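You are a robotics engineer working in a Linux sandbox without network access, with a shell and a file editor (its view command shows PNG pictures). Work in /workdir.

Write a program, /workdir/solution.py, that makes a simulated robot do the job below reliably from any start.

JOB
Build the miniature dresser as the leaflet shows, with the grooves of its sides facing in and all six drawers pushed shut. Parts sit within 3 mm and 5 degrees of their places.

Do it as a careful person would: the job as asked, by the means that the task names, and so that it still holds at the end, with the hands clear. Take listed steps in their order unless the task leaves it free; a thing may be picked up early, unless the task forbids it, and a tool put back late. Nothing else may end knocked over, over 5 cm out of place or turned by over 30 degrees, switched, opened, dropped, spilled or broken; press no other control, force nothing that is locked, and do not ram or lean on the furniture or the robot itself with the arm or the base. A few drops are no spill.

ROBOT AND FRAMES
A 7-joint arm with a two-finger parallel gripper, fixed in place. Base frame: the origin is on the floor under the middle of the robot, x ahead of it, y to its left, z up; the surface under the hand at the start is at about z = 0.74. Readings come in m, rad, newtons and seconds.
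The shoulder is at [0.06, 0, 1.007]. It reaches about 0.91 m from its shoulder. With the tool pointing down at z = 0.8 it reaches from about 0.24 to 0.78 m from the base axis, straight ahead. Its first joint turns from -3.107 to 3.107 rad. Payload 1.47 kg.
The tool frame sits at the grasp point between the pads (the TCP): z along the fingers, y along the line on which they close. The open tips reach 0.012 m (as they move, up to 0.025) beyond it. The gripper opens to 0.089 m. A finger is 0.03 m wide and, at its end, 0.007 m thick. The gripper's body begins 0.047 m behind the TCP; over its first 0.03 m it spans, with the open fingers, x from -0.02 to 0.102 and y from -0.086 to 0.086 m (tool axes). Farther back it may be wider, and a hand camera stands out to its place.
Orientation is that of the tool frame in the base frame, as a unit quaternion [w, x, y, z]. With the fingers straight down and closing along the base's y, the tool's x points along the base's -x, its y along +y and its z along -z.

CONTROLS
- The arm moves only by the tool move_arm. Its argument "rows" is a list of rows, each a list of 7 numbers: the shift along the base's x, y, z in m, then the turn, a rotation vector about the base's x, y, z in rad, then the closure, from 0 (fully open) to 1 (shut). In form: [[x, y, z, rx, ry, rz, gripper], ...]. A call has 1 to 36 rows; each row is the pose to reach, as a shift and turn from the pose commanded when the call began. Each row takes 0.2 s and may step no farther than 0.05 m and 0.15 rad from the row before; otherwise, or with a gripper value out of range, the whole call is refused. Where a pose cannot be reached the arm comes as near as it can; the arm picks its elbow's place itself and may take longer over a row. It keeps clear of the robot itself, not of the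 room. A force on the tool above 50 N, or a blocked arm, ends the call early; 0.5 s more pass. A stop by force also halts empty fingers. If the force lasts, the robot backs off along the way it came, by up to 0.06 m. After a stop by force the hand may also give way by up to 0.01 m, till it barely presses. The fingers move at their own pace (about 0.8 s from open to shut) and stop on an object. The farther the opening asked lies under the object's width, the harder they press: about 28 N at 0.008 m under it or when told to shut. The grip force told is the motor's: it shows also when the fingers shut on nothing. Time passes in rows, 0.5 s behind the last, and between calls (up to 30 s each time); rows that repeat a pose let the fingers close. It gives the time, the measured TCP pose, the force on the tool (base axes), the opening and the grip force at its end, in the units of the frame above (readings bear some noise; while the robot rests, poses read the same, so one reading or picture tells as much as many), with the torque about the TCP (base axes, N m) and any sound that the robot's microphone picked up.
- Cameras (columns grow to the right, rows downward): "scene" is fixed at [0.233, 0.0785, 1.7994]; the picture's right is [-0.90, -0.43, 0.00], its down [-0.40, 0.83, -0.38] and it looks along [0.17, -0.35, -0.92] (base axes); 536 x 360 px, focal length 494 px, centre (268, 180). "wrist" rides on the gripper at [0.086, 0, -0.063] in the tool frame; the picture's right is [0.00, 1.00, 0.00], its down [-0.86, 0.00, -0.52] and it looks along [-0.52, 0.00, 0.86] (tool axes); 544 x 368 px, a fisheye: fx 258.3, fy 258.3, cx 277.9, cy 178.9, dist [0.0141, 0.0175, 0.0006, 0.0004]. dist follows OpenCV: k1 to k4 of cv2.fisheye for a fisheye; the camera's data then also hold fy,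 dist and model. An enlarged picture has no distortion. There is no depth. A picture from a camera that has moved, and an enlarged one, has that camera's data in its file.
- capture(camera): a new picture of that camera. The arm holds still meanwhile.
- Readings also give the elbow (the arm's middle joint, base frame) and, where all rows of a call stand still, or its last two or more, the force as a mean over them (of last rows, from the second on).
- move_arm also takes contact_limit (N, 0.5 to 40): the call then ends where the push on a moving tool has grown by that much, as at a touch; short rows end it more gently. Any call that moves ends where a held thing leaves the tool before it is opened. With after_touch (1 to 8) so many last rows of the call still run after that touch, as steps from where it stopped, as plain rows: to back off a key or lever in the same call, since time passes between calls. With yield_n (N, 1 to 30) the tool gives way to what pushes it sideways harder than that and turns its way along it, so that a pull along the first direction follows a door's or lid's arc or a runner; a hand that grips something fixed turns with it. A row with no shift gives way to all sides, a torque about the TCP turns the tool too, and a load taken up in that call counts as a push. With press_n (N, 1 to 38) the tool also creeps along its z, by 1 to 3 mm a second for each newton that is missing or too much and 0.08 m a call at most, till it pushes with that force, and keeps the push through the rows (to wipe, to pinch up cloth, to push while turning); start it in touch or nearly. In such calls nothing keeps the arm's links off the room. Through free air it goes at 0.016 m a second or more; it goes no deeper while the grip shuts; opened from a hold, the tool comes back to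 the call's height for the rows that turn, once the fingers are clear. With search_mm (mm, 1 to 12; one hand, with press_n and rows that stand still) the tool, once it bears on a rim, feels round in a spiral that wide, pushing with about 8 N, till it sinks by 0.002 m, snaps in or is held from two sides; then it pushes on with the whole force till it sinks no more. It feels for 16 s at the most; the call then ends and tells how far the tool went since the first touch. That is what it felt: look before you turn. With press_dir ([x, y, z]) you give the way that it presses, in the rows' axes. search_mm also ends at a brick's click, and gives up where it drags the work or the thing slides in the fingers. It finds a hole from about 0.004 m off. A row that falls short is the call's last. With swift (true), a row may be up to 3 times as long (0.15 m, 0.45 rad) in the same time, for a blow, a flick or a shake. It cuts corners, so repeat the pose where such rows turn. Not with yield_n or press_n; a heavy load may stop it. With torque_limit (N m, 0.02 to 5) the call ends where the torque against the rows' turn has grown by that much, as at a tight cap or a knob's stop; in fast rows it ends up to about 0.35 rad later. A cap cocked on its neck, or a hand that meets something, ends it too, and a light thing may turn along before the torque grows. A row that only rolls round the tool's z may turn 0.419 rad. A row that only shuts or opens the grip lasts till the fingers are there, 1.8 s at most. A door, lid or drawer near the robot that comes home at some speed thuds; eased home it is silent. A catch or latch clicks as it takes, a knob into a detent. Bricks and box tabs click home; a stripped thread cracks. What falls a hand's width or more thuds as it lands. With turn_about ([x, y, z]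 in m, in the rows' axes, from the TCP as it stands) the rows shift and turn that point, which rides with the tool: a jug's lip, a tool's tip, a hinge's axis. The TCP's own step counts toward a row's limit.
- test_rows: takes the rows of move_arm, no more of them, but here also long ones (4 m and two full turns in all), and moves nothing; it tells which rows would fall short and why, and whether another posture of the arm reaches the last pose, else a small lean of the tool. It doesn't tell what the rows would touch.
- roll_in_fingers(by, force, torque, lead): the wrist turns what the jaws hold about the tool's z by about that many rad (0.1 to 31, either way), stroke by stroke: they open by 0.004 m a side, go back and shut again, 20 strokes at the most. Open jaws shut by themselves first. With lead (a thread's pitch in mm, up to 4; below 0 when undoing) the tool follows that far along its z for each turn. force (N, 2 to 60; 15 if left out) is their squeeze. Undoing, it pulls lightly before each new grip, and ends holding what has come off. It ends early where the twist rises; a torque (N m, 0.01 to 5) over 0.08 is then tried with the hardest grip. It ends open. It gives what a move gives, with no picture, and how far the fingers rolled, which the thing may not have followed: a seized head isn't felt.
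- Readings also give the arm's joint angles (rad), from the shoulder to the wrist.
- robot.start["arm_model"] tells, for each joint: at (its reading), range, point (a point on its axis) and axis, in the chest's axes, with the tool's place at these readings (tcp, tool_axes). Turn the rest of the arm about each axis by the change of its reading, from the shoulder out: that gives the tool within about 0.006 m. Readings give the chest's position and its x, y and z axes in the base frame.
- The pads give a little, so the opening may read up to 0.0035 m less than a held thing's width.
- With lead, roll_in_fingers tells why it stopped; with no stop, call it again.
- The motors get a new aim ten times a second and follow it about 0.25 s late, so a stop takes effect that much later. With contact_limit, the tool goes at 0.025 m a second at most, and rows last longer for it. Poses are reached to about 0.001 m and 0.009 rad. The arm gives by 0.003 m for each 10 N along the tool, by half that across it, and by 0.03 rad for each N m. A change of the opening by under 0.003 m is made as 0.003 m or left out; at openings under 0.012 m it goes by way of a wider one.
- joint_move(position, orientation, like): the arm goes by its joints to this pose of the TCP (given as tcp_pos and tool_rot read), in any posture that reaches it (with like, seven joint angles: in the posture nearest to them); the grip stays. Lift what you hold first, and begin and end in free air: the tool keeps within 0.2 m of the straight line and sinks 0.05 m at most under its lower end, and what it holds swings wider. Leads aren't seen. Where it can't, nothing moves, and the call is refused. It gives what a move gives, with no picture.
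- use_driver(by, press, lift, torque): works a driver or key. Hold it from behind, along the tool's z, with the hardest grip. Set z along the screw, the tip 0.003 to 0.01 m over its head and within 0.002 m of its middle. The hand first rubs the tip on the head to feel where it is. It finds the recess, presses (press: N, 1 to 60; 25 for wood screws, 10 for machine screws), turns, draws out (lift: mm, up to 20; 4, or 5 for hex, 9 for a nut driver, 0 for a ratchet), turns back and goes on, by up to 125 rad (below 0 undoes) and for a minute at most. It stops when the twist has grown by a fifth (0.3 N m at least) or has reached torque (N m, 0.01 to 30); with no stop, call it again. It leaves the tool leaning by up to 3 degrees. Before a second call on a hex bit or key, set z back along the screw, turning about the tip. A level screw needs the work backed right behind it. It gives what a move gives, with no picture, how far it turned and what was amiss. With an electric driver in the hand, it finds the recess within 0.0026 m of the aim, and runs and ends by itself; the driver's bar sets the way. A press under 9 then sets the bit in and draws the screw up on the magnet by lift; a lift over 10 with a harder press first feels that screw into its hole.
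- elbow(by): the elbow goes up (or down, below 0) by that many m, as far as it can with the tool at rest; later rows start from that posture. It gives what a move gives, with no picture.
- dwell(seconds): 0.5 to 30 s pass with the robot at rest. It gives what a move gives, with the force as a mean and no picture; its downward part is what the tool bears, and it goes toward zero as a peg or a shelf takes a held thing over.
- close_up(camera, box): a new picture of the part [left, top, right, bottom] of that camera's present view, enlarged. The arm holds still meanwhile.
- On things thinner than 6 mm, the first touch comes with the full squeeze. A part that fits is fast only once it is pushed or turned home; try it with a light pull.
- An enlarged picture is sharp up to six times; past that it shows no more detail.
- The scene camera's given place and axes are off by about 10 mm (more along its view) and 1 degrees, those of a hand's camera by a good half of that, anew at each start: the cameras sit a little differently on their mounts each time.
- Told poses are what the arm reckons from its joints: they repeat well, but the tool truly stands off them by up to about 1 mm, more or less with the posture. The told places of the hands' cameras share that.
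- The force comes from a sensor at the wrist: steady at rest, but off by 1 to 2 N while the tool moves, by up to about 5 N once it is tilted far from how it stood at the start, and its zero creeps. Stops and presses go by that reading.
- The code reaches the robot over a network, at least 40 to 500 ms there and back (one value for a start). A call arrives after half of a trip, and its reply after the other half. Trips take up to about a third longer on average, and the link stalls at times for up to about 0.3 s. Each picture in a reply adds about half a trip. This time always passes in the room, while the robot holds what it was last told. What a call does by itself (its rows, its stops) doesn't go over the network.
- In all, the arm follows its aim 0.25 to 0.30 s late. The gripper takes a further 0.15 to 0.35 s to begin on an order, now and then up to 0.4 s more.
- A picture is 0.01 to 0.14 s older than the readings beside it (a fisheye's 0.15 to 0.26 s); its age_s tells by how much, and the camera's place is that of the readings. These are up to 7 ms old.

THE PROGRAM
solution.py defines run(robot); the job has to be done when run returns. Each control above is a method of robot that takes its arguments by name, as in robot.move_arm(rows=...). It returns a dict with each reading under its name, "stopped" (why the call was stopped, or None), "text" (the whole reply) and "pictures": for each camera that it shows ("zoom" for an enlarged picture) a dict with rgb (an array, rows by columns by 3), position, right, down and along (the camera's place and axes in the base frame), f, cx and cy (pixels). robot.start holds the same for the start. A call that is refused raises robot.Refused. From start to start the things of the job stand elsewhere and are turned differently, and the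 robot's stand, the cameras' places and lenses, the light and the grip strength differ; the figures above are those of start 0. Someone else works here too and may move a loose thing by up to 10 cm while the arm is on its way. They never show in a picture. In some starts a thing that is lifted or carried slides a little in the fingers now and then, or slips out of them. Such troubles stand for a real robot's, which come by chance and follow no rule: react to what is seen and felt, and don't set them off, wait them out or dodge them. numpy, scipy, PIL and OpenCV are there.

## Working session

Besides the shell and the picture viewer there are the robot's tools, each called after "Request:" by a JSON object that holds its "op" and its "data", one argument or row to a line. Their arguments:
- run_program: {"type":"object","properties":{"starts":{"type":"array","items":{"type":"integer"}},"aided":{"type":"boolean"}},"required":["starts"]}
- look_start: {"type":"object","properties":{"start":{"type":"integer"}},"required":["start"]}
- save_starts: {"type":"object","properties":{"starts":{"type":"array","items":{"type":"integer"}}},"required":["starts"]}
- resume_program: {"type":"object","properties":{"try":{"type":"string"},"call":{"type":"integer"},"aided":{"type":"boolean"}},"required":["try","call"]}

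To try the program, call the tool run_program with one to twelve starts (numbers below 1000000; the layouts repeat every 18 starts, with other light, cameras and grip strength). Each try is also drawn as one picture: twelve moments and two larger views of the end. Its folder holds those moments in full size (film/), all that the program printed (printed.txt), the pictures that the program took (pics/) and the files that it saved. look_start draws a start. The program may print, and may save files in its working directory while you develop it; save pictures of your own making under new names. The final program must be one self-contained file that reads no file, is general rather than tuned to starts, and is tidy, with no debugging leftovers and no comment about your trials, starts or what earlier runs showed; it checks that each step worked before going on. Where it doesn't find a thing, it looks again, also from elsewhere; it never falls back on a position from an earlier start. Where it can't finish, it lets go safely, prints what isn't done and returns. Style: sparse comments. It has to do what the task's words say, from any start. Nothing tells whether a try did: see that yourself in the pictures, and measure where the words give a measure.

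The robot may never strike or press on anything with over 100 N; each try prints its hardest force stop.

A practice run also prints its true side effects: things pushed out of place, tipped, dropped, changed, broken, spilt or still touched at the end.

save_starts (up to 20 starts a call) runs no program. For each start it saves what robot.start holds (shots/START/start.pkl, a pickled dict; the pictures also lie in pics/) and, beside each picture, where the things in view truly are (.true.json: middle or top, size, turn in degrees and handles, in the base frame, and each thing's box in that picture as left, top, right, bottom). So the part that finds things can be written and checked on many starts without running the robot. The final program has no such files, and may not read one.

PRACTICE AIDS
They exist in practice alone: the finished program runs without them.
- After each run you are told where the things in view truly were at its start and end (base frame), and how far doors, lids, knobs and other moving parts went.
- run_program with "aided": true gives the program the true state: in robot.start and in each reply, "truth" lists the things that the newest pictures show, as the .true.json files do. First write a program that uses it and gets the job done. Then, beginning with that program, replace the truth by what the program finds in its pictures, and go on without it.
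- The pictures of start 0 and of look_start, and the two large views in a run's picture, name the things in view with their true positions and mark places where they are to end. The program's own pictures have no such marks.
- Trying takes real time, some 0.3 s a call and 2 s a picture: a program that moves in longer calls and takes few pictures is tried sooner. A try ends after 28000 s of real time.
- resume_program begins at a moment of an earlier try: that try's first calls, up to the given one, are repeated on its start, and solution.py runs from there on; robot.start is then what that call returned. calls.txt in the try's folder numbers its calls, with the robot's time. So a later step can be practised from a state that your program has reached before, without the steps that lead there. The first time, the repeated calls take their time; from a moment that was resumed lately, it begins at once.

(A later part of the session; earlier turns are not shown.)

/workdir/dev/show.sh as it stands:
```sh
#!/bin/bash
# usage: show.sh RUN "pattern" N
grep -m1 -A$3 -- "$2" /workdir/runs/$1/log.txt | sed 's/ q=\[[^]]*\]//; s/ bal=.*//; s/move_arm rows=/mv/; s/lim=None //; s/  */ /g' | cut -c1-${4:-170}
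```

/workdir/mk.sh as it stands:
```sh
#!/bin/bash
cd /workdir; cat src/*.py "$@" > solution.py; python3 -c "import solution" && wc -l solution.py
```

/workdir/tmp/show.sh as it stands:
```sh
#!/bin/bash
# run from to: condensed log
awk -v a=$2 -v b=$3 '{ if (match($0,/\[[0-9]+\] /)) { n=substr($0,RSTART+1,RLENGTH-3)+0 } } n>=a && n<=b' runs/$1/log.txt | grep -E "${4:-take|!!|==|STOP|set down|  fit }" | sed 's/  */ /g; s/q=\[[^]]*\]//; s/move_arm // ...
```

```bash
cd /workdir && awk 'length>123 {print FILENAME": "FNR}' src/*.py; ./mk.sh && python3 -m pyflakes solution.py 2>&1 | head; cat dev/wrap.py | head -80
```

```text
2258 solution.py
python3.13: No module named pyflakes


# ---- development only
import time, pickle, os, traceback, builtins
np.set_printoptions(precision=2, suppress=True, linewidth=250)
RESUME = None; LOG = []; SPY = [None]; COUNT = [0]; FITS = {}; MARKS = {}; SAVE = [True]
def log(*a):
    if SPY[0] is None: return
    with open('log.txt', 'a') as f: builtins.print(*a, file=f)
def print(*a, **k):
    log('!!', *a)
    if not str(a[0]).endswith(': '): builtins.print(f'@{SPY[0].n}' if SPY[0] else '', *a, **k)
class Spy:
    def __init__(self, robot):
        self.r, self.start, self.Refused, self.n, self.truth = robot, robot.start, robot.Refused, 0, robot.start.get('truth')
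        self.pics, self.clock = 0, 0
    def __getattr__(self, name):
        f = getattr(self.r, name)
        def call(**k):
            r = f(**k); self.n += 1; self.clock = r.get('clock', self.clock)
            if r.get('truth') is not None and r.get('pictures'): self.truth = r['truth']
            if r.get('pictures'):
                self.pics += 1
                for p in r['pictures'].values(): p['index'] = self.pics
            if 'tcp_pos' in r and (name != 'dwell' or r['stopped']):
                log(f"  [{self.n}] {name} rows={len(k.get('rows', []))} lim={k.get('contact_limit')} t={r['clock']:.1f} p={np.array(r['tcp_pos'])*1000} F={np.array(r['wrist_force'])} w={r['gripper_width']*1000:.1f} q={np.array(r['joint angles'])} {('STOP ' + r['stopped']) if r['stopped'] else ''}")
            if 'tcp_pos' in r:
                extra = [l for l in r['text'].splitlines() if l.split(':')[0] not in r]
                if extra: log('       TEXT', extra)
            return r
        return call
def overlay(fit, tag):
    ims = {}
    for (view, shape, seen, covers), t in zip(fit.sights, getattr(fit, 'traces', [])):
        im = ims.setdefault(id(view), np.ascontiguousarray(view.rgb[..., ::-1]))
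        for p in view.pixels(apply(seen(fit.d), t.points)):
            cv2.circle(im, tuple(np.int32(p * 16)), 14, (0, 255, 0), -1, cv2.LINE_AA, 4)
    for k, im in enumerate(ims.values()):
        cv2.putText(im, f'{tag} {fit.support:.2f}', (4, 530), 0, 0.6, (0, 255, 255), 2)
        cv2.imwrite(f'fit_{COUNT[0]:03d}_{k}.jpg', im, [1, 80])
_fit = Bench.fit
def fit_logged(self, parts, views, pivot, sigma, shape=None):
    f = _fit(self, parts, views, pivot, sigma, shape)
    if not SAVE[0] or SPY[0] is None: return f
    COUNT[0] += 1
    tag = parts[0].kind.name + ('+' if len(parts) > 1 else '') + (' held' if parts[0] is self.held else '')
    log(f"  fit {COUNT[0]} @{SPY[0].n} {tag}: d={f.d[:3]/MM}{f.d[3:6]/DEG} sup={f.support:.2f} bal={f.balance:.2f} ev={f.evidence:.0f} n={f.count}")
    overlay(f, tag)
    FITS[COUNT[0]] = dict(world=world(self), parts=[([self.base] + self.parts).index(p) if p in [self.base] + self.parts else (p.kind.name, p.pose) for p in parts],
                          views=[(v.index, v.tool, v.opening, v.pose) for v in views], pivot=pivot, sigma=sigma, shape=next((n for n in ('bulk', 'front') if shape is getattr(parts[0].kind, n)), None), d=f.d)
    return f
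Bench.fit = fit_logged
def world(b):
    return dict(home=b.home, site=b.site, done=[SLOTS.index(s) for s in b.done], mount=b.arm.mount, hold=b.hold, held=b.parts.index(b.held) if b.held in b.parts else None, hue=b.board_hue, racks=b.racks, stands=[(s.kind.name, s.pose) for s in b.stands], leaflet=b.leaflet.points / MM,
                parts=[(p.kind.name, p.pose, SLOTS.index(p.slot) if p.slot else None) for p in b.parts], closure=b.arm.closure, aim=b.arm.aim)
def restore(b, w):
    b.home, b.arm.mount, b.hold, b.parts, b.board_hue, b.racks = w['home'], w['mount'], w['hold'], [], w['hue'], w['racks'] if 'racks' in w else np.vstack(w['holders'] or [np.zeros((0, 3))])
    b.place = b.base.pose = w.get('site', w['home'])
    b.done = {SLOTS[k] for k in w.get('done', [s for _, _, s in w['parts'] if s is not None])}
    for name, pose, slot in w['parts']:
        b.parts.append(Part(KINDS[name], pose)); b.parts[-1].slot = None if slot is None else SLOTS[slot]
    p = w['leaflet']; b.leaflet = leaflet(p[:, 0].min(), p[:, 0].max(), p[:, 1].min())
    b.stands = [Part(KINDS[n], p) for n, p in w.get('stands', ())]
    if w.get('first'):
        if 'stands' not in w: b.stands = [Part(KINDS[n], p) for n, p, _ in w['first'] if n in RACKED]
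        now, b.parts, b.racks = b.parts, [Part(KINDS[n], p) for n, p, _ in w['first']], np.zeros((0, 3)); b.note_racks(); b.parts = now
    b.held = None if w['held'] is None else b.parts[w['held']]
    b.arm.closure, b.arm.aim = w['closure'], w['aim']
_vi = View.__init__
def view_init(self, picture, *a, **k):
    _vi(self, picture, *a, **k); self.index = picture.get('index', 0)
View.__init__ = view_init
def brief(b, p):
    m = inv(b.home) @ p.pose; return f'{p.kind.name}{np.round(apply(m, p.kind.shape.middle) / MM)}{np.round(rotvec(m) / DEG)}'
def traced(cls, name, before=None, after=None, quiet=False):
    f = getattr(cls, name)
    def g(self, *a, **k):
        if SPY[0] is None: return f(self, *a, **k)
        if before: before(self, *a, **k)
        old = SAVE[0]; SAVE[0] = old and not quiet
```

```bash
cd /workdir && rm -rf tmp/src_065 && cp -r src tmp/src_065 && ./mk.sh dev/wrap.py
```

```text
2392 solution.py
```

Request:
{"op": "run_program", "data": {
  "starts": [146,147,148,149,150,151,152,153]
}}

```text
start 146: the program ran to its end; ended at 1620 s after 671 calls; force stops 0; side effects: none; picture: runs/065_start146/film.png
truly, at the start (base frame, m): dresser side middle [0.415, 0.35, 0.805], turned -90.0 degrees; dresser divider middle [0.415, 0.415, 0.805], turned -90.0 degrees; dresser side middle [0.415, 0.48, 0.805], turned 90.0 degrees; dresser back middle [0.502, 0.47, 0.8], turned -90.0 degrees; dresser top middle [0.312, 0.375, 0.762], turned -90.0 degrees; gallery rail middle [0.33, 0.535, 0.763], turned -90.0 degrees; drawer shelf middle [0.31, 0.065, 0.76], turned -90.0 degrees; drawer shelf middle [0.31, -0.015, 0.76], turned -90.0 degrees; drawer shelf middle [0.31, -0.095, 0.76], turned -90.0 degrees; drawer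 shelf middle [0.31, -0.175, 0.76], turned -90.0 degrees; miniature drawer middle [0.518, 0.065, 0.762], turned -151.0 degrees; miniature drawer middle [0.262, 0.138, 0.762], turned 177.0 degrees; miniature drawer middle [0.576, -0.163, 0.76], turned -166.0 degrees; miniature drawer middle [0.413, -0.005, 0.762], turned -164.0 degrees; miniature drawer middle [0.432, -0.229, 0.76], turned -164.0 degrees; miniature drawer middle [0.399, -0.132, 0.762], turned 111.0 degrees
truly, at the end (base frame, m): dresser side middle [0.465, 0.261, 0.813], turned -90.0 degrees; dresser divider middle [0.465, 0.2, 0.813], turned -90.0 degrees; dresser side middle [0.465, 0.139, 0.813], turned 90.0 degrees; dresser back middle [0.561, 0.367, 0.768], turned -92.0 degrees; dresser top middle [0.312, 0.375, 0.762], turned -90.0 degrees; gallery rail middle [0.33, 0.535, 0.763], turned -90.0 degrees; drawer shelf middle [0.31, 0.065, 0.76], turned -90.0 degrees; drawer shelf middle [0.31, -0.015, 0.76], turned -90.0 degrees; drawer shelf middle [0.31, -0.095, 0.76], turned -90.0 degrees; drawer shelf middle [0.31, -0.175, 0.76], turned -90.0 degrees; miniature drawer middle [0.518, 0.065, 0.762], turned -151.0 degrees; miniature drawer middle [0.262, 0.138, 0.762], turned 177.0 degrees; miniature drawer middle [0.576, -0.163, 0.76], turned -166.0 degrees; miniature drawer middle [0.413, -0.005, 0.762], turned -164.0 degrees; miniature drawer middle [0.432, -0.229, 0.76], turned -164.0 degrees; miniature drawer middle [0.399, -0.132, 0.762], turned 111.0 degrees
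@181 back: the arm was stopped on its way (stopped in row 9: the held thing left the tool; the commanded pose is now the measured one)
@197 back: no back can be brought to its place
@278 back: no back can be brought to its place
@391 back: no back can be brought to its place
@492 back: no back can be brought to its place
@586 back: no back can be brought to its place
@669 back: no back can be brought to its place
@669 Stopped: the back couldn't be fitted.
@669 drift [0.76 0.22] -0.1
@670 Not done: back, top, lower left shelf, lower right shelf, upper left shelf, upper right shelf, bottom left drawer, bottom right drawer, middle left drawer, middle right drawer, upper left drawer, upper right drawer, rail.
@670 t 1619.4

start 147: the program ran to its end; ended at 1252 s after 670 calls; force stops 0; side effects: none; picture: runs/065_start147/film.png
truly, at the start (base frame, m): dresser side middle [0.117, 0.612, 0.805], turned -45.0 degrees; dresser divider middle [0.071, 0.658, 0.805], turned -45.0 degrees; dresser side middle [0.025, 0.704, 0.805], turned 135.0 degrees; dresser back middle [0.094, 0.758, 0.8], turned -45.0 degrees; dresser top middle [0.026, 0.556, 0.762], turned -45.0 degrees; gallery rail middle [-0.074, 0.682, 0.763], turned -45.0 degrees; drawer shelf middle [0.244, 0.336, 0.76], turned -45.0 degrees; drawer shelf middle [0.301, 0.279, 0.76], turned -45.0 degrees; drawer shelf middle [0.357, 0.223, 0.76], turned -45.0 degrees; drawer shelf middle [0.414, 0.166, 0.76], turned -45.0 degrees; miniature drawer middle [0.378, 0.476, 0.762], turned 28.0 degrees; miniature drawer middle [0.142, 0.395, 0.762], turned -156.0 degrees; miniature drawer middle [0.459, 0.387, 0.762], turned 20.0 degrees; miniature drawer middle [0.216, 0.256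, 0.76], turned 33.0 degrees; miniature drawer middle [0.397, 0.326, 0.762], turned -45.0 degrees; miniature drawer middle [0.546, 0.238, 0.762], turned -20.0 degrees
truly, at the end (base frame, m): dresser side middle [0.217, 0.585, 0.813], turned -46.0 degrees; dresser divider middle [0.259, 0.541, 0.813], turned -46.0 degrees; dresser side middle [0.302, 0.498, 0.813], turned 135.0 degrees; dresser top middle [0.261, 0.543, 0.863], turned -45.0 degrees; gallery rail middle [0.274, 0.556, 0.874], turned -45.0 degrees; drawer shelf middle [0.282, 0.52, 0.798], turned 135.0 degrees; drawer shelf middle [0.282, 0.519, 0.83], turned 135.0 degrees; drawer shelf middle [0.238, 0.563, 0.83], turned 135.0 degrees; drawer shelf middle [0.238, 0.564, 0.798], turned 135.0 degrees; miniature drawer middle [0.278, 0.516, 0.813], turned -46.0 degrees; miniature drawer middle [0.234, 0.56, 0.782], turned -46.0 degrees; miniature drawer middle [0.234, 0.56, 0.813], turned -46.0 degrees; miniature drawer middle [0.278, 0.517, 0.845], turned -45.0 degrees; miniature drawer middle [0.234, 0.56, 0.845], turned -46.0 degrees; miniature drawer middle [0.278, 0.516, 0.782], turned -46.0 degrees; dresser plinth middle [0.262, 0.543, 0.759], turned -45.0 degrees
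@259 lower right shelf: the arm didn't get there (stopped in row 3: the held thing left the tool; the commanded pose is now the measured one)
@668 drift [0.51 1.65] -0.2
@669 The dresser is built and its drawers are shut.
@669 t 1252.3

start 148: the program ran to its end; ended at 1280 s after 718 calls; force stops 0; side effects: none; picture: runs/065_start148/film.png
truly, at the start (base frame, m): dresser side middle [0.415, 0.25, 0.805], turned -90.0 degrees; dresser divider middle [0.415, 0.315, 0.805], turned -90.0 degrees; dresser side middle [0.415, 0.38, 0.805], turned 90.0 degrees; dresser back middle [0.502, 0.37, 0.8], turned -90.0 degrees; dresser top middle [0.312, 0.275, 0.762], turned -90.0 degrees; gallery rail middle [0.33, 0.435, 0.763], turned -90.0 degrees; drawer shelf middle [0.31, -0.035, 0.76], turned -90.0 degrees; drawer shelf middle [0.31, -0.115, 0.76], turned -90.0 degrees; drawer shelf middle [0.31, -0.195, 0.76], turned -90.0 degrees; drawer shelf middle [0.31, -0.275, 0.76], turned -90.0 degrees; miniature drawer middle [0.413, -0.069, 0.762], turned -94.0 degrees; miniature drawer middle [0.551, -0.157, 0.762], turned 77.0 degrees; miniature drawer middle [0.551, -0.282, 0.762], turned -85.0 degrees; miniature drawer middle [0.279, 0.081, 0.762], turned -161.0 degrees; miniature drawer middle [0.231, -0.038, 0.759], turned -35.0 degrees; miniature drawer middle [0.392, -0.25, 0.762], turned 175.0 degrees
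truly, at the end (base frame, m): dresser side middle [0.466, 0.159, 0.813], turned -88.0 degrees; dresser divider middle [0.467, 0.098, 0.813], turned -89.0 degrees; dresser side middle [0.469, 0.037, 0.813], turned 92.0 degrees; dresser back middle [0.494, 0.099, 0.807], turned -88.0 degrees; dresser top middle [0.469, 0.099, 0.863], turned -89.0 degrees; gallery rail middle [0.489, 0.099, 0.874], turned -89.0 degrees; drawer shelf middle [0.47, 0.068, 0.83], turned 92.0 degrees; drawer shelf middle [0.468, 0.129, 0.798], turned 92.0 degrees; drawer shelf middle [0.468, 0.13, 0.83], turned 92.0 degrees; drawer shelf middle [0.469, 0.067, 0.798], turned 92.0 degrees; miniature drawer middle [0.462, 0.129, 0.845], turned -88.0 degrees; miniature drawer middle [0.464, 0.067, 0.782], turned -89.0 degrees; miniature drawer middle [0.465, 0.068, 0.813], turned -89.0 degrees; miniature drawer middle [0.462, 0.13, 0.813], turned -89.0 degrees; miniature drawer middle [0.465, 0.068, 0.845], turned -89.0 degrees; miniature drawer middle [0.462, 0.129, 0.782], turned -89.0 degrees
@717 drift [1.75 2.22] 1.5
@718 The dresser is built and its drawers are shut.
@718 t 1279.6

start 149: the program ran to its end; ended at 1191 s after 680 calls; force stops 0; side effects: none; picture: runs/065_start149/film.png
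truly, at the start (base frame, m): dresser side middle [0.223, 0.576, 0.805], turned -45.0 degrees; dresser divider middle [0.177, 0.622, 0.805], turned -45.0 degrees; dresser side middle [0.131, 0.668, 0.805], turned 135.0 degrees; dresser back middle [0.2, 0.723, 0.8], turned -45.0 degrees; dresser top middle [0.132, 0.521, 0.762], turned -45.0 degrees; gallery rail middle [0.032, 0.647, 0.763], turned -45.0 degrees; drawer shelf middle [0.35, 0.301, 0.76], turned -45.0 degrees; drawer shelf middle [0.407, 0.244, 0.76], turned -45.0 degrees; drawer shelf middle [0.463, 0.187, 0.76], turned -45.0 degrees; drawer shelf middle [0.52, 0.131, 0.76], turned -45.0 degrees; miniature drawer middle [0.506, 0.421, 0.762], turned -45.0 degrees; miniature drawer middle [0.559, 0.379, 0.762], turned -39.0 degrees; miniature drawer middle [0.695, 0.261, 0.762], turned -153.0 degrees; miniature drawer middle [0.236, 0.386, 0.762], turned -79.0 degrees; miniature drawer middle [0.503, 0.29, 0.762], turned -45.0 degrees; miniature drawer middle [0.618, 0.174, 0.762], turned 104.0 degrees
truly, at the end (base frame, m): dresser side middle [0.323, 0.551, 0.813], turned -45.0 degrees; dresser divider middle [0.366, 0.508, 0.813], turned -45.0 degrees; dresser side middle [0.41, 0.465, 0.813], turned 135.0 degrees; dresser top middle [0.368, 0.51, 0.863], turned -45.0 degrees; gallery rail middle [0.381, 0.523, 0.874], turned -45.0 degrees; drawer shelf middle [0.389, 0.487, 0.798], turned 135.0 degrees; drawer shelf middle [0.345, 0.531, 0.83], turned 135.0 degrees; drawer shelf middle [0.345, 0.531, 0.798], turned 135.0 degrees; drawer shelf middle [0.389, 0.487, 0.83], turned -45.0 degrees; miniature drawer middle [0.342, 0.529, 0.845], turned -44.0 degrees; miniature drawer middle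 [0.385, 0.483, 0.845], turned -44.0 degrees; miniature drawer middle [0.385, 0.483, 0.782], turned -45.0 degrees; miniature drawer middle [0.341, 0.527, 0.782], turned -45.0 degrees; miniature drawer middle [0.385, 0.483, 0.813], turned -44.0 degrees; miniature drawer middle [0.341, 0.527, 0.813], turned -44.0 degrees; dresser plinth middle [0.368, 0.51, 0.759], turned -45.0 degrees
@679 drift [-0.97  3.28] 0.4
@680 The dresser is built and its drawers are shut.
@680 t 1191.4

start 150: the program ran to its end; ended at 1148 s after 680 calls; force stops 0; side effects: none; picture: runs/065_start150/film.png
truly, at the start (base frame, m): dresser side middle [0.258, 0.541, 0.805], turned -45.0 degrees; dresser divider middle [0.212, 0.587, 0.805], turned -45.0 degrees; dresser side middle [0.166, 0.633, 0.805], turned 135.0 degrees; dresser back middle [0.235, 0.687, 0.8], turned -45.0 degrees; dresser top middle [0.168, 0.486, 0.762], turned -45.0 degrees; gallery rail middle [0.067, 0.612, 0.763], turned -45.0 degrees; drawer shelf middle [0.385, 0.265, 0.76], turned -45.0 degrees; drawer shelf middle [0.442, 0.209, 0.76], turned -45.0 degrees; drawer shelf middle [0.499, 0.152, 0.76], turned -45.0 degrees; drawer shelf middle [0.555, 0.095, 0.76], turned -45.0 degrees; miniature drawer middle [0.285, 0.32, 0.762], turned -104.0 degrees; miniature drawer middle [0.535, 0.409, 0.762], turned -166.0 degrees; miniature drawer middle [0.728, 0.236, 0.762], turned -51.0 degrees; miniature drawer middle [0.443, 0.303, 0.762], turned 55.0 degrees; miniature drawer middle [0.556, 0.285, 0.762], turned -88.0 degrees; miniature drawer middle [0.581, 0.195, 0.762], turned 134.0 degrees
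truly, at the end (base frame, m): dresser side middle [0.358, 0.513, 0.813], turned -45.0 degrees; dresser divider middle [0.401, 0.47, 0.813], turned -45.0 degrees; dresser side middle [0.444, 0.426, 0.813], turned 135.0 degrees; dresser top middle [0.402, 0.471, 0.863], turned -45.0 degrees; gallery rail middle [0.416, 0.484, 0.874], turned -45.0 degrees; drawer shelf middle [0.423, 0.448, 0.83], turned -45.0 degrees; drawer shelf middle [0.379, 0.492, 0.83], turned 135.0 degrees; drawer shelf middle [0.379, 0.492, 0.798], turned 135.0 degrees; drawer shelf middle [0.423, 0.448, 0.798], turned 135.0 degrees; miniature drawer middle [0.42, 0.445, 0.782], turned -45.0 degrees; miniature drawer middle [0.421, 0.446, 0.845], turned -45.0 degrees; miniature drawer middle [0.377, 0.49, 0.845], turned -45.0 degrees; miniature drawer middle [0.42, 0.444, 0.813], turned -45.0 degrees; miniature drawer middle [0.377, 0.489, 0.782], turned -45.0 degrees; miniature drawer middle [0.376, 0.489, 0.813], turned -45.0 degrees; dresser plinth middle [0.403, 0.472, 0.759], turned -45.0 degrees
@679 drift [1.03 0.73] -0.0
@680 The dresser is built and its drawers are shut.
@680 t 1148.1

start 151: the program ran to its end; ended at 1236 s after 664 calls; force stops 0; side effects: none; picture: runs/065_start151/film.png
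truly, at the start (base frame, m): dresser side middle [0.415, 0.2, 0.805], turned -90.0 degrees; dresser divider middle [0.415, 0.265, 0.805], turned -90.0 degrees; dresser side middle [0.415, 0.33, 0.805], turned 90.0 degrees; dresser back middle [0.502, 0.32, 0.8], turned -90.0 degrees; dresser top middle [0.312, 0.225, 0.762], turned -90.0 degrees; gallery rail middle [0.33, 0.385, 0.763], turned -90.0 degrees; drawer shelf middle [0.31, -0.085, 0.76], turned -90.0 degrees; drawer shelf middle [0.31, -0.165, 0.76], turned -90.0 degrees; drawer shelf middle [0.31, -0.245, 0.76], turned -90.0 degrees; drawer shelf middle [0.31, -0.325, 0.76], turned -90.0 degrees; miniature drawer middle [0.492, -0.092, 0.762], turned 48.0 degrees; miniature drawer middle [0.52, -0.276, 0.762], turned 178.0 degrees; miniature drawer middle [0.445, -0.383, 0.759], turned 32.0 degrees; miniature drawer middle [0.294, 0.076, 0.762], turned 62.0 degrees; miniature drawer middle [0.402, -0.14, 0.762], turned -100.0 degrees; miniature drawer middle [0.386, -0.247, 0.762], turned 27.0 degrees
truly, at the end (base frame, m): dresser side middle [0.469, 0.111, 0.813], turned -91.0 degrees; dresser divider middle [0.468, 0.05, 0.813], turned -91.0 degrees; dresser side middle [0.468, -0.011, 0.813], turned 90.0 degrees; dresser back middle [0.495, 0.05, 0.807], turned -90.0 degrees; dresser top middle [0.47, 0.05, 0.863], turned -90.0 degrees; gallery rail middle [0.49, 0.05, 0.874], turned -91.0 degrees; drawer shelf middle [0.468, 0.019, 0.83], turned 90.0 degrees; drawer shelf middle [0.469, 0.081, 0.798], turned 90.0 degrees; drawer shelf middle [0.469, 0.081, 0.83], turned 90.0 degrees; drawer shelf middle [0.468, 0.019, 0.798], turned 90.0 degrees; miniature drawer middle [0.464, 0.019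, 0.782], turned -90.0 degrees; miniature drawer middle [0.464, 0.081, 0.782], turned -90.0 degrees; miniature drawer middle [0.464, 0.019, 0.845], turned -90.0 degrees; miniature drawer middle [0.464, 0.019, 0.813], turned -90.0 degrees; miniature drawer middle [0.464, 0.082, 0.845], turned -91.0 degrees; miniature drawer middle [0.464, 0.081, 0.813], turned -90.0 degrees
@491 middle right drawer: the arm was stopped on its way (stopped in row 5: the held thing left the tool; the commanded pose is now the measured one)
@662 drift [-0.46  2.97] -0.5
@664 The dresser is built and its drawers are shut.
@664 t 1236.1

start 152: the program ran to its end; ended at 1228 s after 700 calls; force stops 0; side effects: none; picture: runs/065_start152/film.png
truly, at the start (base frame, m): dresser side middle [0.293, 0.576, 0.805], turned -45.0 degrees; dresser divider middle [0.247, 0.622, 0.805], turned -45.0 degrees; dresser side middle [0.202, 0.668, 0.805], turned 135.0 degrees; dresser back middle [0.27, 0.723, 0.8], turned -45.0 degrees; dresser top middle [0.203, 0.521, 0.762], turned -45.0 degrees; gallery rail middle [0.103, 0.647, 0.763], turned -45.0 degrees; drawer shelf middle [0.421, 0.301, 0.76], turned -45.0 degrees; drawer shelf middle [0.477, 0.244, 0.76], turned -45.0 degrees; drawer shelf middle [0.534, 0.187, 0.76], turned -45.0 degrees; drawer shelf middle [0.59, 0.131, 0.76], turned -45.0 degrees; miniature drawer middle [0.391, 0.646, 0.762], turned 139.0 degrees; miniature drawer middle [0.663, 0.374, 0.762], turned -39.0 degrees; miniature drawer middle [0.776, 0.251, 0.762], turned 43.0 degrees; miniature drawer middle [0.476, 0.374, 0.762], turned 154.0 degrees; miniature drawer middle [0.599, 0.291, 0.762], turned 51.0 degrees; miniature drawer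 middle [0.662, 0.221, 0.762], turned -9.0 degrees
truly, at the end (base frame, m): dresser side middle [0.392, 0.551, 0.813], turned -45.0 degrees; dresser divider middle [0.435, 0.508, 0.813], turned -45.0 degrees; dresser side middle [0.478, 0.465, 0.813], turned 135.0 degrees; dresser top middle [0.436, 0.509, 0.863], turned -45.0 degrees; gallery rail middle [0.45, 0.523, 0.874], turned -45.0 degrees; drawer shelf middle [0.413, 0.53, 0.798], turned 135.0 degrees; drawer shelf middle [0.413, 0.53, 0.83], turned 135.0 degrees; drawer shelf middle [0.457, 0.486, 0.798], turned 135.0 degrees; drawer shelf middle [0.457, 0.486, 0.83], turned 135.0 degrees; miniature drawer middle [0.409, 0.526, 0.845], turned -45.0 degrees; miniature drawer middle [0.454, 0.483, 0.782], turned -45.0 degrees; miniature drawer middle [0.454, 0.483, 0.813], turned -45.0 degrees; miniature drawer middle [0.456, 0.484, 0.845], turned -45.0 degrees; miniature drawer middle [0.41, 0.526, 0.782], turned -45.0 degrees; miniature drawer middle [0.41, 0.527, 0.813], turned -45.0 degrees; dresser plinth middle [0.437, 0.51, 0.759], turned -45.0 degrees
@699 drift [-1.33  2.11] -0.0
@700 The dresser is built and its drawers are shut.
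@700 t 1227.8

start 153: the program ran to its end; ended at 1262 s after 758 calls; force stops 0; side effects: none; picture: runs/065_start153/film.png
truly, at the start (base frame, m): dresser side middle [0.223, 0.576, 0.805], turned -45.0 degrees; dresser divider middle [0.177, 0.622, 0.805], turned -45.0 degrees; dresser side middle [0.131, 0.668, 0.805], turned 135.0 degrees; dresser back middle [0.2, 0.723, 0.8], turned -45.0 degrees; dresser top middle [0.132, 0.521, 0.762], turned -45.0 degrees; gallery rail middle [0.032, 0.647, 0.763], turned -45.0 degrees; drawer shelf middle [0.35, 0.301, 0.76], turned -45.0 degrees; drawer shelf middle [0.407, 0.244, 0.76], turned -45.0 degrees; drawer shelf middle [0.463, 0.187, 0.76], turned -45.0 degrees; drawer shelf middle [0.52, 0.131, 0.76], turned -45.0 degrees; miniature drawer middle [0.452, 0.379, 0.762], turned -38.0 degrees; miniature drawer middle [0.419, 0.144, 0.762], turned -135.0 degrees; miniature drawer middle [0.642, 0.387, 0.759], turned 80.0 degrees; miniature drawer middle [0.314, 0.636, 0.762], turned -81.0 degrees; miniature drawer middle [0.5, 0.323, 0.762], turned -124.0 degrees; miniature drawer middle [0.603, 0.19, 0.762], turned 147.0 degrees
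truly, at the end (base frame, m): dresser side middle [0.323, 0.549, 0.813], turned -45.0 degrees; dresser divider middle [0.366, 0.506, 0.813], turned -45.0 degrees; dresser side middle [0.409, 0.463, 0.813], turned 135.0 degrees; dresser top middle [0.368, 0.507, 0.863], turned -45.0 degrees; gallery rail middle [0.381, 0.521, 0.874], turned -45.0 degrees; drawer shelf middle [0.389, 0.485, 0.83], turned 135.0 degrees; drawer shelf middle [0.389, 0.485, 0.798], turned 135.0 degrees; drawer shelf middle [0.345, 0.528, 0.798], turned 135.0 degrees; drawer shelf middle [0.345, 0.528, 0.83], turned 135.0 degrees; miniature drawer middle [0.342, 0.526, 0.845], turned -45.0 degrees; miniature drawer middle [0.385, 0.482, 0.782], turned -45.0 degrees; miniature drawer middle [0.386, 0.482, 0.813], turned -45.0 degrees; miniature drawer middle [0.342, 0.525, 0.782], turned -45.0 degrees; miniature drawer middle [0.342, 0.525, 0.813], turned -45.0 degrees; miniature drawer middle [0.386, 0.482, 0.845], turned -45.0 degrees; dresser plinth middle [0.368, 0.508, 0.759], turned -45.0 degrees
@478 middle right drawer: the arm was stopped on its way (stopped in row 19: the held thing left the tool; the commanded pose is now the measured one)
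@573 upper left drawer: the arm was stopped on its way (stopped in row 16: the held thing left the tool; the commanded pose is now the measured one)
@687 rail: the arm was stopped on its way (stopped in row 15: the held thing left the tool; the commanded pose is now the measured one)
@757 drift [1.31 2.16] 0.1
@758 The dresser is built and its drawers are shut.
@758 t 1261.7
```

```bash
cd /workdir && bash tmp/show.sh 065_start146 165 280 'take|!!|==|STOP|set down|judge back|identify back|review|parts' 200 | head -70
```

```text
== divider mark 168 t=371
== back mark 170 t=372
 take back[-270. 32. 32.][-177. 0. -0.] cost 0.13 room 9 g [31. 0. 93.] [ 0. 0. -1.] [ 0.81 0.53 -0.01 1.52 -0.04 1.06 2.4 ]
 [181] rows=11 lim=None t=394.6 p=[524.1 260.8 932.1] F=[ 0.1 -0.6 -0.8] w=0.0  STOP stopped in row 9: the held thing left the tool
!! back: the arm was stopped on its way (stopped in row 9: the held thing left the tool
 judge back[70. 91. 31.][ 8. 0. -0.] 0.39 views 2 like 0.59
 judge back[-168. 93. -2.][-70. 2. -2.] 0.56 views 2 like 0.81
 judge back[-167. 92. -1.][-69. 1. -2.] 0.57 views 2 like 0.81
 judge back[-140. -121. 41.][ -2. 93. -31.] 0.51 views 1 like 0.37
 judge back[-214. 98. 41.][ 54. 86. -81.] 0.40 views 1 like 0.79
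 judge back[-204. 43. 45.][-2. 91. -2.] 0.46 views 1 like 0.37
 judge back[-225. 43. 45.][-2. 90. -2.] 0.41 views 1 like 0.34
 judge back[-273. 39. 45.][-1. 90. -3.] 0.41 views 1 like 0.27
 judge back[54. 97. 43.][-128. -1. 122.] 0.40 views 2 like 0.45
 judge back[-252. 43. 45.][-2. 91. -2.] 0.42 views 1 like 0.29
 identify back[-168. 92. -1.][110. -2. -2.] same=True
 judge back[-168. 92. -1.][110. -2. -2.] 0.61 views 3 like 0.82
 identify back[-168. 92. -1.][ -3. -146. 102.] same=True
 judge back[-168. 92. -1.][ -3. -146. 102.] 0.61 views 3 like 0.84
== back mark 197 t=449
!! make room back
!! back: no back can be brought to its place
 judge back[136. 93. 30.][ 7. 13. 3.] 0.40 views 2 like 0.43
 judge back[418. -3. 31.][ 4. -3. -90.] 0.44 views 1 like 0.60
 judge back[262. 115. 11.][-12. 1. 1.] 0.50 views 1 like 0.78
 judge back[418. 20. 31.][ 3. -3. -90.] 0.44 views 1 like 0.66
 judge back[-169. 92. -4.][-73. -0. -4.] 0.50 views 1 like 0.69
 judge back[-168. 92. -0.][-69. 2. -2.] 0.57 views 1 like 0.68
 judge back[ 371. -150. -5.][-63. 48. -83.] 0.41 views 1 like 0.49
 judge back[-169. 89. 4.][-60. -2. -6.] 0.47 views 1 like 0.68
 judge back[-164. 88. 9.][-69. 11. 12.] 0.45 views 1 like 0.68
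 judge back[-281. 29. 45.][-124. -7. 125.] 0.40 views 2 like 0.43
 identify back[262. 116. 12.][ -2. -20. -178.] same=True
 identify back[-168. 92. -1.][ -3. -146. 102.] same=True
 judge back[-168. 92. -1.][ -3. -146. 103.] 0.57 views 2 like 0.71
 identify back[418. -3. 31.][125. 125. 5.] same=True
 identify back[418. 20. 31.][-125. 125. -4.] same=True
 identify back[-283. 30. 45.][-123. 8. -124.] same=True
 identify back[-168. 92. -1.][110. -3. -1.] same=True
 judge back[-168. 92. -1.][110. -2. -2.] 0.58 views 2 like 0.73
== back mark 278 t=649
!! make room back
!! back: no back can be brought to its place
```

View /workdir/runs/065_start146/film.png

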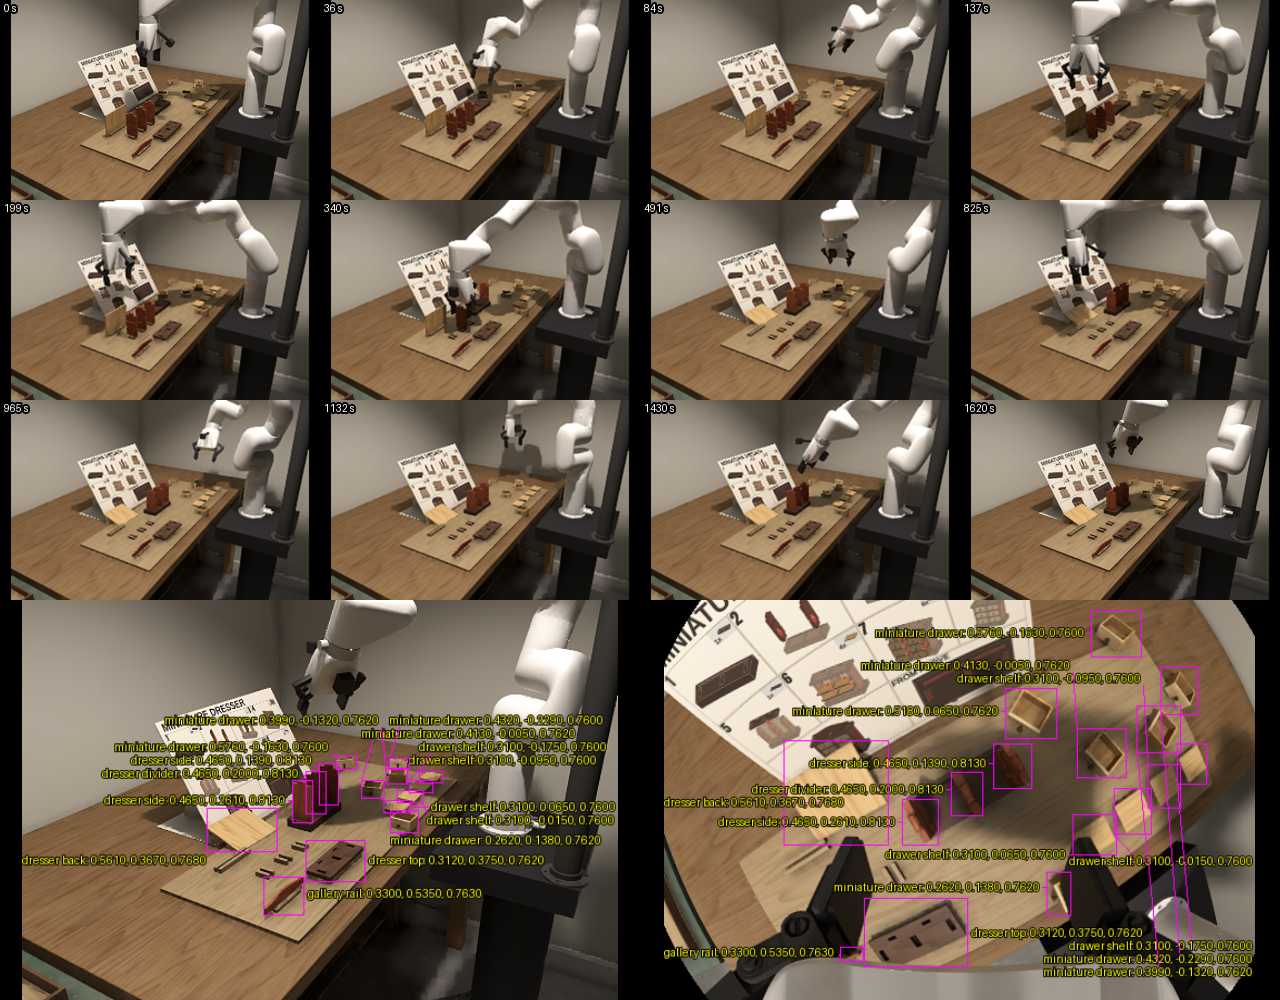

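```bash
cd /workdir && cat tmp/t_plan.py; sed -n 80,140p dev/wrap.py; cat dev/load.py
```

```text
from tmp.t_search import *
import sys
def plan(b,slot,run):
    M=logof(run)['marks']; first=M[min(M)]['parts']
    now, b.parts, b.racks = b.parts, [Part(KINDS[n], p) for n, p, _ in first], np.zeros((0, 3)); b.note_racks(); b.parts = now
    b.floor=TABLE; wanted=[p for p in b.loose if p.kind is slot.kind]; t=time.time()
    if not wanted: return print("   NOT FOUND")
    for name,f in (('direct',lambda:b.plan(slot,wanted)),('rack',lambda:b.plan_rack(wanted)),('move',lambda:(b.plan_move(slot,wanted[0]) or [None])[0]),('drag',lambda:b.plan_drag(wanted[0]))):
        p=f()
        if p: print('  ',name,type(p).__name__,round(p.cost,1),np.round(p.grasp.pose[:3,3]/MM),np.round((inv(b.home)@p.tool)[:3,2],2),f'{time.time()-t:.0f}s'); return p
    print('   NO PLAN',f'{time.time()-t:.0f}s')
if __name__=='__main__':
  for a in sys.argv[1:]:
    run,k,s=a.split(':'); b,new,vs=redo(run,int(k),2); plan(b,SLOTS[int(s)],run)
        old = SAVE[0]; SAVE[0] = old and not quiet
        try: r = f(self, *a, **k)
        finally: SAVE[0] = old
        if after: after(self, r, *a, **k)
        return r
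    setattr(cls, name, g)
def dump(): pickle.dump(dict(fits=FITS, marks=MARKS, reviews=REVIEWS), open('log.pkl', 'wb'))
REVIEWS = []
def mark(b, slot):
    MARKS[SPY[0].n] = world(b); log(f'== {slot.name} mark {SPY[0].n} t={SPY[0].clock:.0f}')
traced(Builder, 'step', before=mark)
traced(Builder, "drag", before=lambda b, p: log("!! drag", brief(b, p.part), brief(b, Part(p.part.kind, p.goal))))
traced(Builder, "approach", before=lambda b, p: log('  take', brief(b, p.part), f'cost {p.cost:.2f} room {p.room} g', np.round(p.grasp.pose[:3, 3] / MM), np.round(p.grasp.pose[:3, 2], 2), p.joints))
traced(Builder, 'make_room', before=lambda b, s: log('!! make room', s.name))
traced(Builder, 'set_down', before=lambda b, p, *a, **k: log('  set down', (inv(b.home) @ p)[:3, 3] / MM))
traced(Builder, 'push_in', after=lambda b, r, s, stop: log(f'  pushed in: out {r:.2f} stop {stop}'))
traced(Builder, 'examine', after=lambda b, r, p: log(f'  EXAMINED {p.slot.name} out {r[0]:.1f} {r[1]} site', (inv(b.home) @ b.site)[:2, 3] / MM, f'{rotvec(inv(b.home) @ b.site)[2] / DEG:.1f}'))
traced(Builder, 'slid', quiet=True, after=lambda b, r, v, h: log(f'  slid? sup {r.support:.2f} ev {r.evidence:.0f}', (apply(inv(v.tool) @ r.pose, b.held.kind.shape.middle) - apply(h, b.held.kind.shape.middle)) / MM))
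traced(Builder, 'gauge', after=lambda b, r, s, **k: log(f'  gauge {r} {b.standing(s).min():.1f} {b.standing(s).max():.1f}'))
traced(Builder, 'back_out', before=lambda b, s, c: log('!! back out', s.name, c))
traced(Bench, 'route', after=lambda b, r, *a: log(f'  route slack {r[0]:.2f} z {(r[1][0][2, 3] - b.home[2, 3]) / MM if r[1] else 0:.0f}'))
traced(Scout, 'judge', quiet=True, after=lambda b, r, p, v: r > 0.38 and log(f'    judge {brief(b, p)} {r:.2f} views {len(b.showing(p, v))} like {b.likeness(p, v):.2f}'))
traced(Scout, 'identify', quiet=True, after=lambda b, r, p, v, *a: log(f'    identify {brief(b, p)} same={r}'))
traced(Scout, 'search', before=lambda b, v, a, g: REVIEWS.append(dict(world=world(b), area=a)),
       after=lambda b, r, v, a, g: (REVIEWS[-1].update(views=[(x.index, x.tool, x.opening, x.pose) for x in v], after=world(b)), log('  FOUND', len(b.parts), *(brief(b, p) for p in b.loose))))
traced(Scout, 'get_bearings', after=lambda b, r, v: log('  bearings', b.board_hue, b.leaflet.points.min(axis=0) / MM, b.leaflet.points.max(axis=0) / MM))
traced(Bench, 'calibrate', after=lambda b, f: log('  calib', b.arm.mount[:3, 3] / MM, rotvec(b.arm.mount) / DEG, b.home[:3, 3] / MM, rotvec(b.home) / DEG))
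traced(Arm, 'repose', before=lambda a, j: np.abs(j - a.joints).max() > 0.3 and log('   planned', j))
traced(Arm, 'move', after=lambda a, r, *l, **k: r and (gap(a.aim, a.pose)[0] > 1.3 or gap(a.aim, a.pose)[1] > 0.7) and log('   OFF', (a.pose - a.aim)[:3, 3] / MM, gap(a.aim, a.pose)[1]))
def true_pose(t):
    name = t['name'].split()[-1]; P = frame(pos=t['centre']) @ turn('z', t['yaw'])
    if name == 'back': P = P @ turn('x', 3)
    return Part(KINDS[name], P @ frame(pos=-KINDS[name].bulk.middle))
def from_truth(b, truth):
    for t in truth:
        p = true_pose(t)
        if all(norm(p.centre - q.centre) > 0.02 for q in b.parts): b.parts.append(p)
def base_from_truth(truth):
    for name, off in (('dresser top', (175, 155)), ('gallery rail', (335, 137)), ('dresser divider', (215, 52))):
        for t in truth:
            if t['name'] == name: return frame(pos=(*t['centre'][:2], 0.769)) @ turn('z', t['yaw']) @ shift(*off)
_run = run
def run(robot):
    spy = SPY[0] = Spy(robot)
    if RESUME:
        spy.start = {**spy.start, **spy.dwell(seconds=0.5)}; spy.start['pictures'] = spy.capture(camera='wrist')['pictures']
        Builder.prepare = lambda b: restore(b, pickle.loads(RESUME))
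    if 'main' in globals(): Builder.assemble = main
    try: _run(spy)
    except Exception: print(traceback.format_exc()[-700:])
    print('t', spy.clock); dump()
_withdraw = Builder.withdraw
def withdraw(b):
    print('drift', (inv(b.home) @ b.site)[:2, 3] / MM, f'{rotvec(inv(b.home) @ b.site)[2] / DEG:.1f}'); _withdraw(b)
Builder.withdraw = withdraw
import sys,pickle,json,time,glob,functools
sys.path.insert(0,'/workdir')
from solution import *
import solution
from PIL import Image
@functools.cache
def files(run):
    fs=[f for f in sorted(glob.glob(f'/workdir/runs/{run}/pics/*.png'),key=lambda f:int(f.split('/')[-1].split('_')[0])) if '/000_' not in f and f.count('.')==1]
    if 'RESUME = b' in open(f'/workdir/runs/{run}/solution.py').read(): fs=fs[next(i for i,f in enumerate(fs) if '_wrist' in f):]
    return fs
def pic(run,index):
    f=files(run)[index-1]; d=json.load(open(f[:-4]+'.json')); d['rgb']=np.array(Image.open(f).convert('RGB')); d['file']=f; return d
def views(run, items):
    vs=[]
    for index,tool,opening,pose in items:
        p=pic(run,index); v=View(p,tool,opening); v.pose=pose; v.file=p['file']; vs.append(v)
    return vs
def bench(start, cls=None):
    class R: pass
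    R.start=pickle.load(open(f'/workdir/shots/{start%18}/start.pkl','rb'))
    return (cls or Builder)(R)
@functools.cache
def logof(run): return pickle.load(open(f'/workdir/runs/{run}/log.pkl','rb'))
def case(run,k):
    F=logof(run)['fits'][k]; b=bench(int(run.split('start')[1])); restore(b,F['world']); vs=views(run,F['views'])
    parts=[([b.base]+b.parts)[p] if isinstance(p,int) else Part(KINDS[p[0]],p[1]) for p in F['parts']]
    return b,parts,vs,F
def draw(fits, view, colours=((0,255,0),(0,0,255),(255,200,0)), gamma=0.7):
    im=(255*(np.ascontiguousarray(view.rgb[...,::-1])/255)**gamma).astype(np.uint8)
    for fit,c in zip(fits,colours):
        for (v,shape,seen,covers),t in zip(fit.sights,getattr(fit,'traces',[])):
            if v is view:
                for p,w in zip(v.pixels(apply(seen(fit.d),t.points)),t.weight):
                    if w>0.05: cv2.circle(im,tuple(np.int32(p*16)),12,c,-1,cv2.LINE_AA,4)
    cv2.putText(im,' '.join(f'{f.support:.2f}' for f in fits),(4,530),0,0.6,(0,255,255),2)
    return im
def sheet(ims,cols,out='tmp/m.png',scale=1.0):
    ims=list(ims)+[0*ims[0]]*(-len(ims)%cols)
    m=np.vstack([np.hstack(ims[i:i+cols]) for i in range(0,len(ims),cols)]); cv2.imwrite(out,cv2.resize(m,None,fx=scale,fy=scale,interpolation=cv2.INTER_AREA))

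def at_mark(run,call=None):
    M=logof(run)['marks']; w=M[call or max(M)]; w['first']=M[min(M)]['parts']; b=bench(int(run.split('start')[1])); restore(b,w); return b
```

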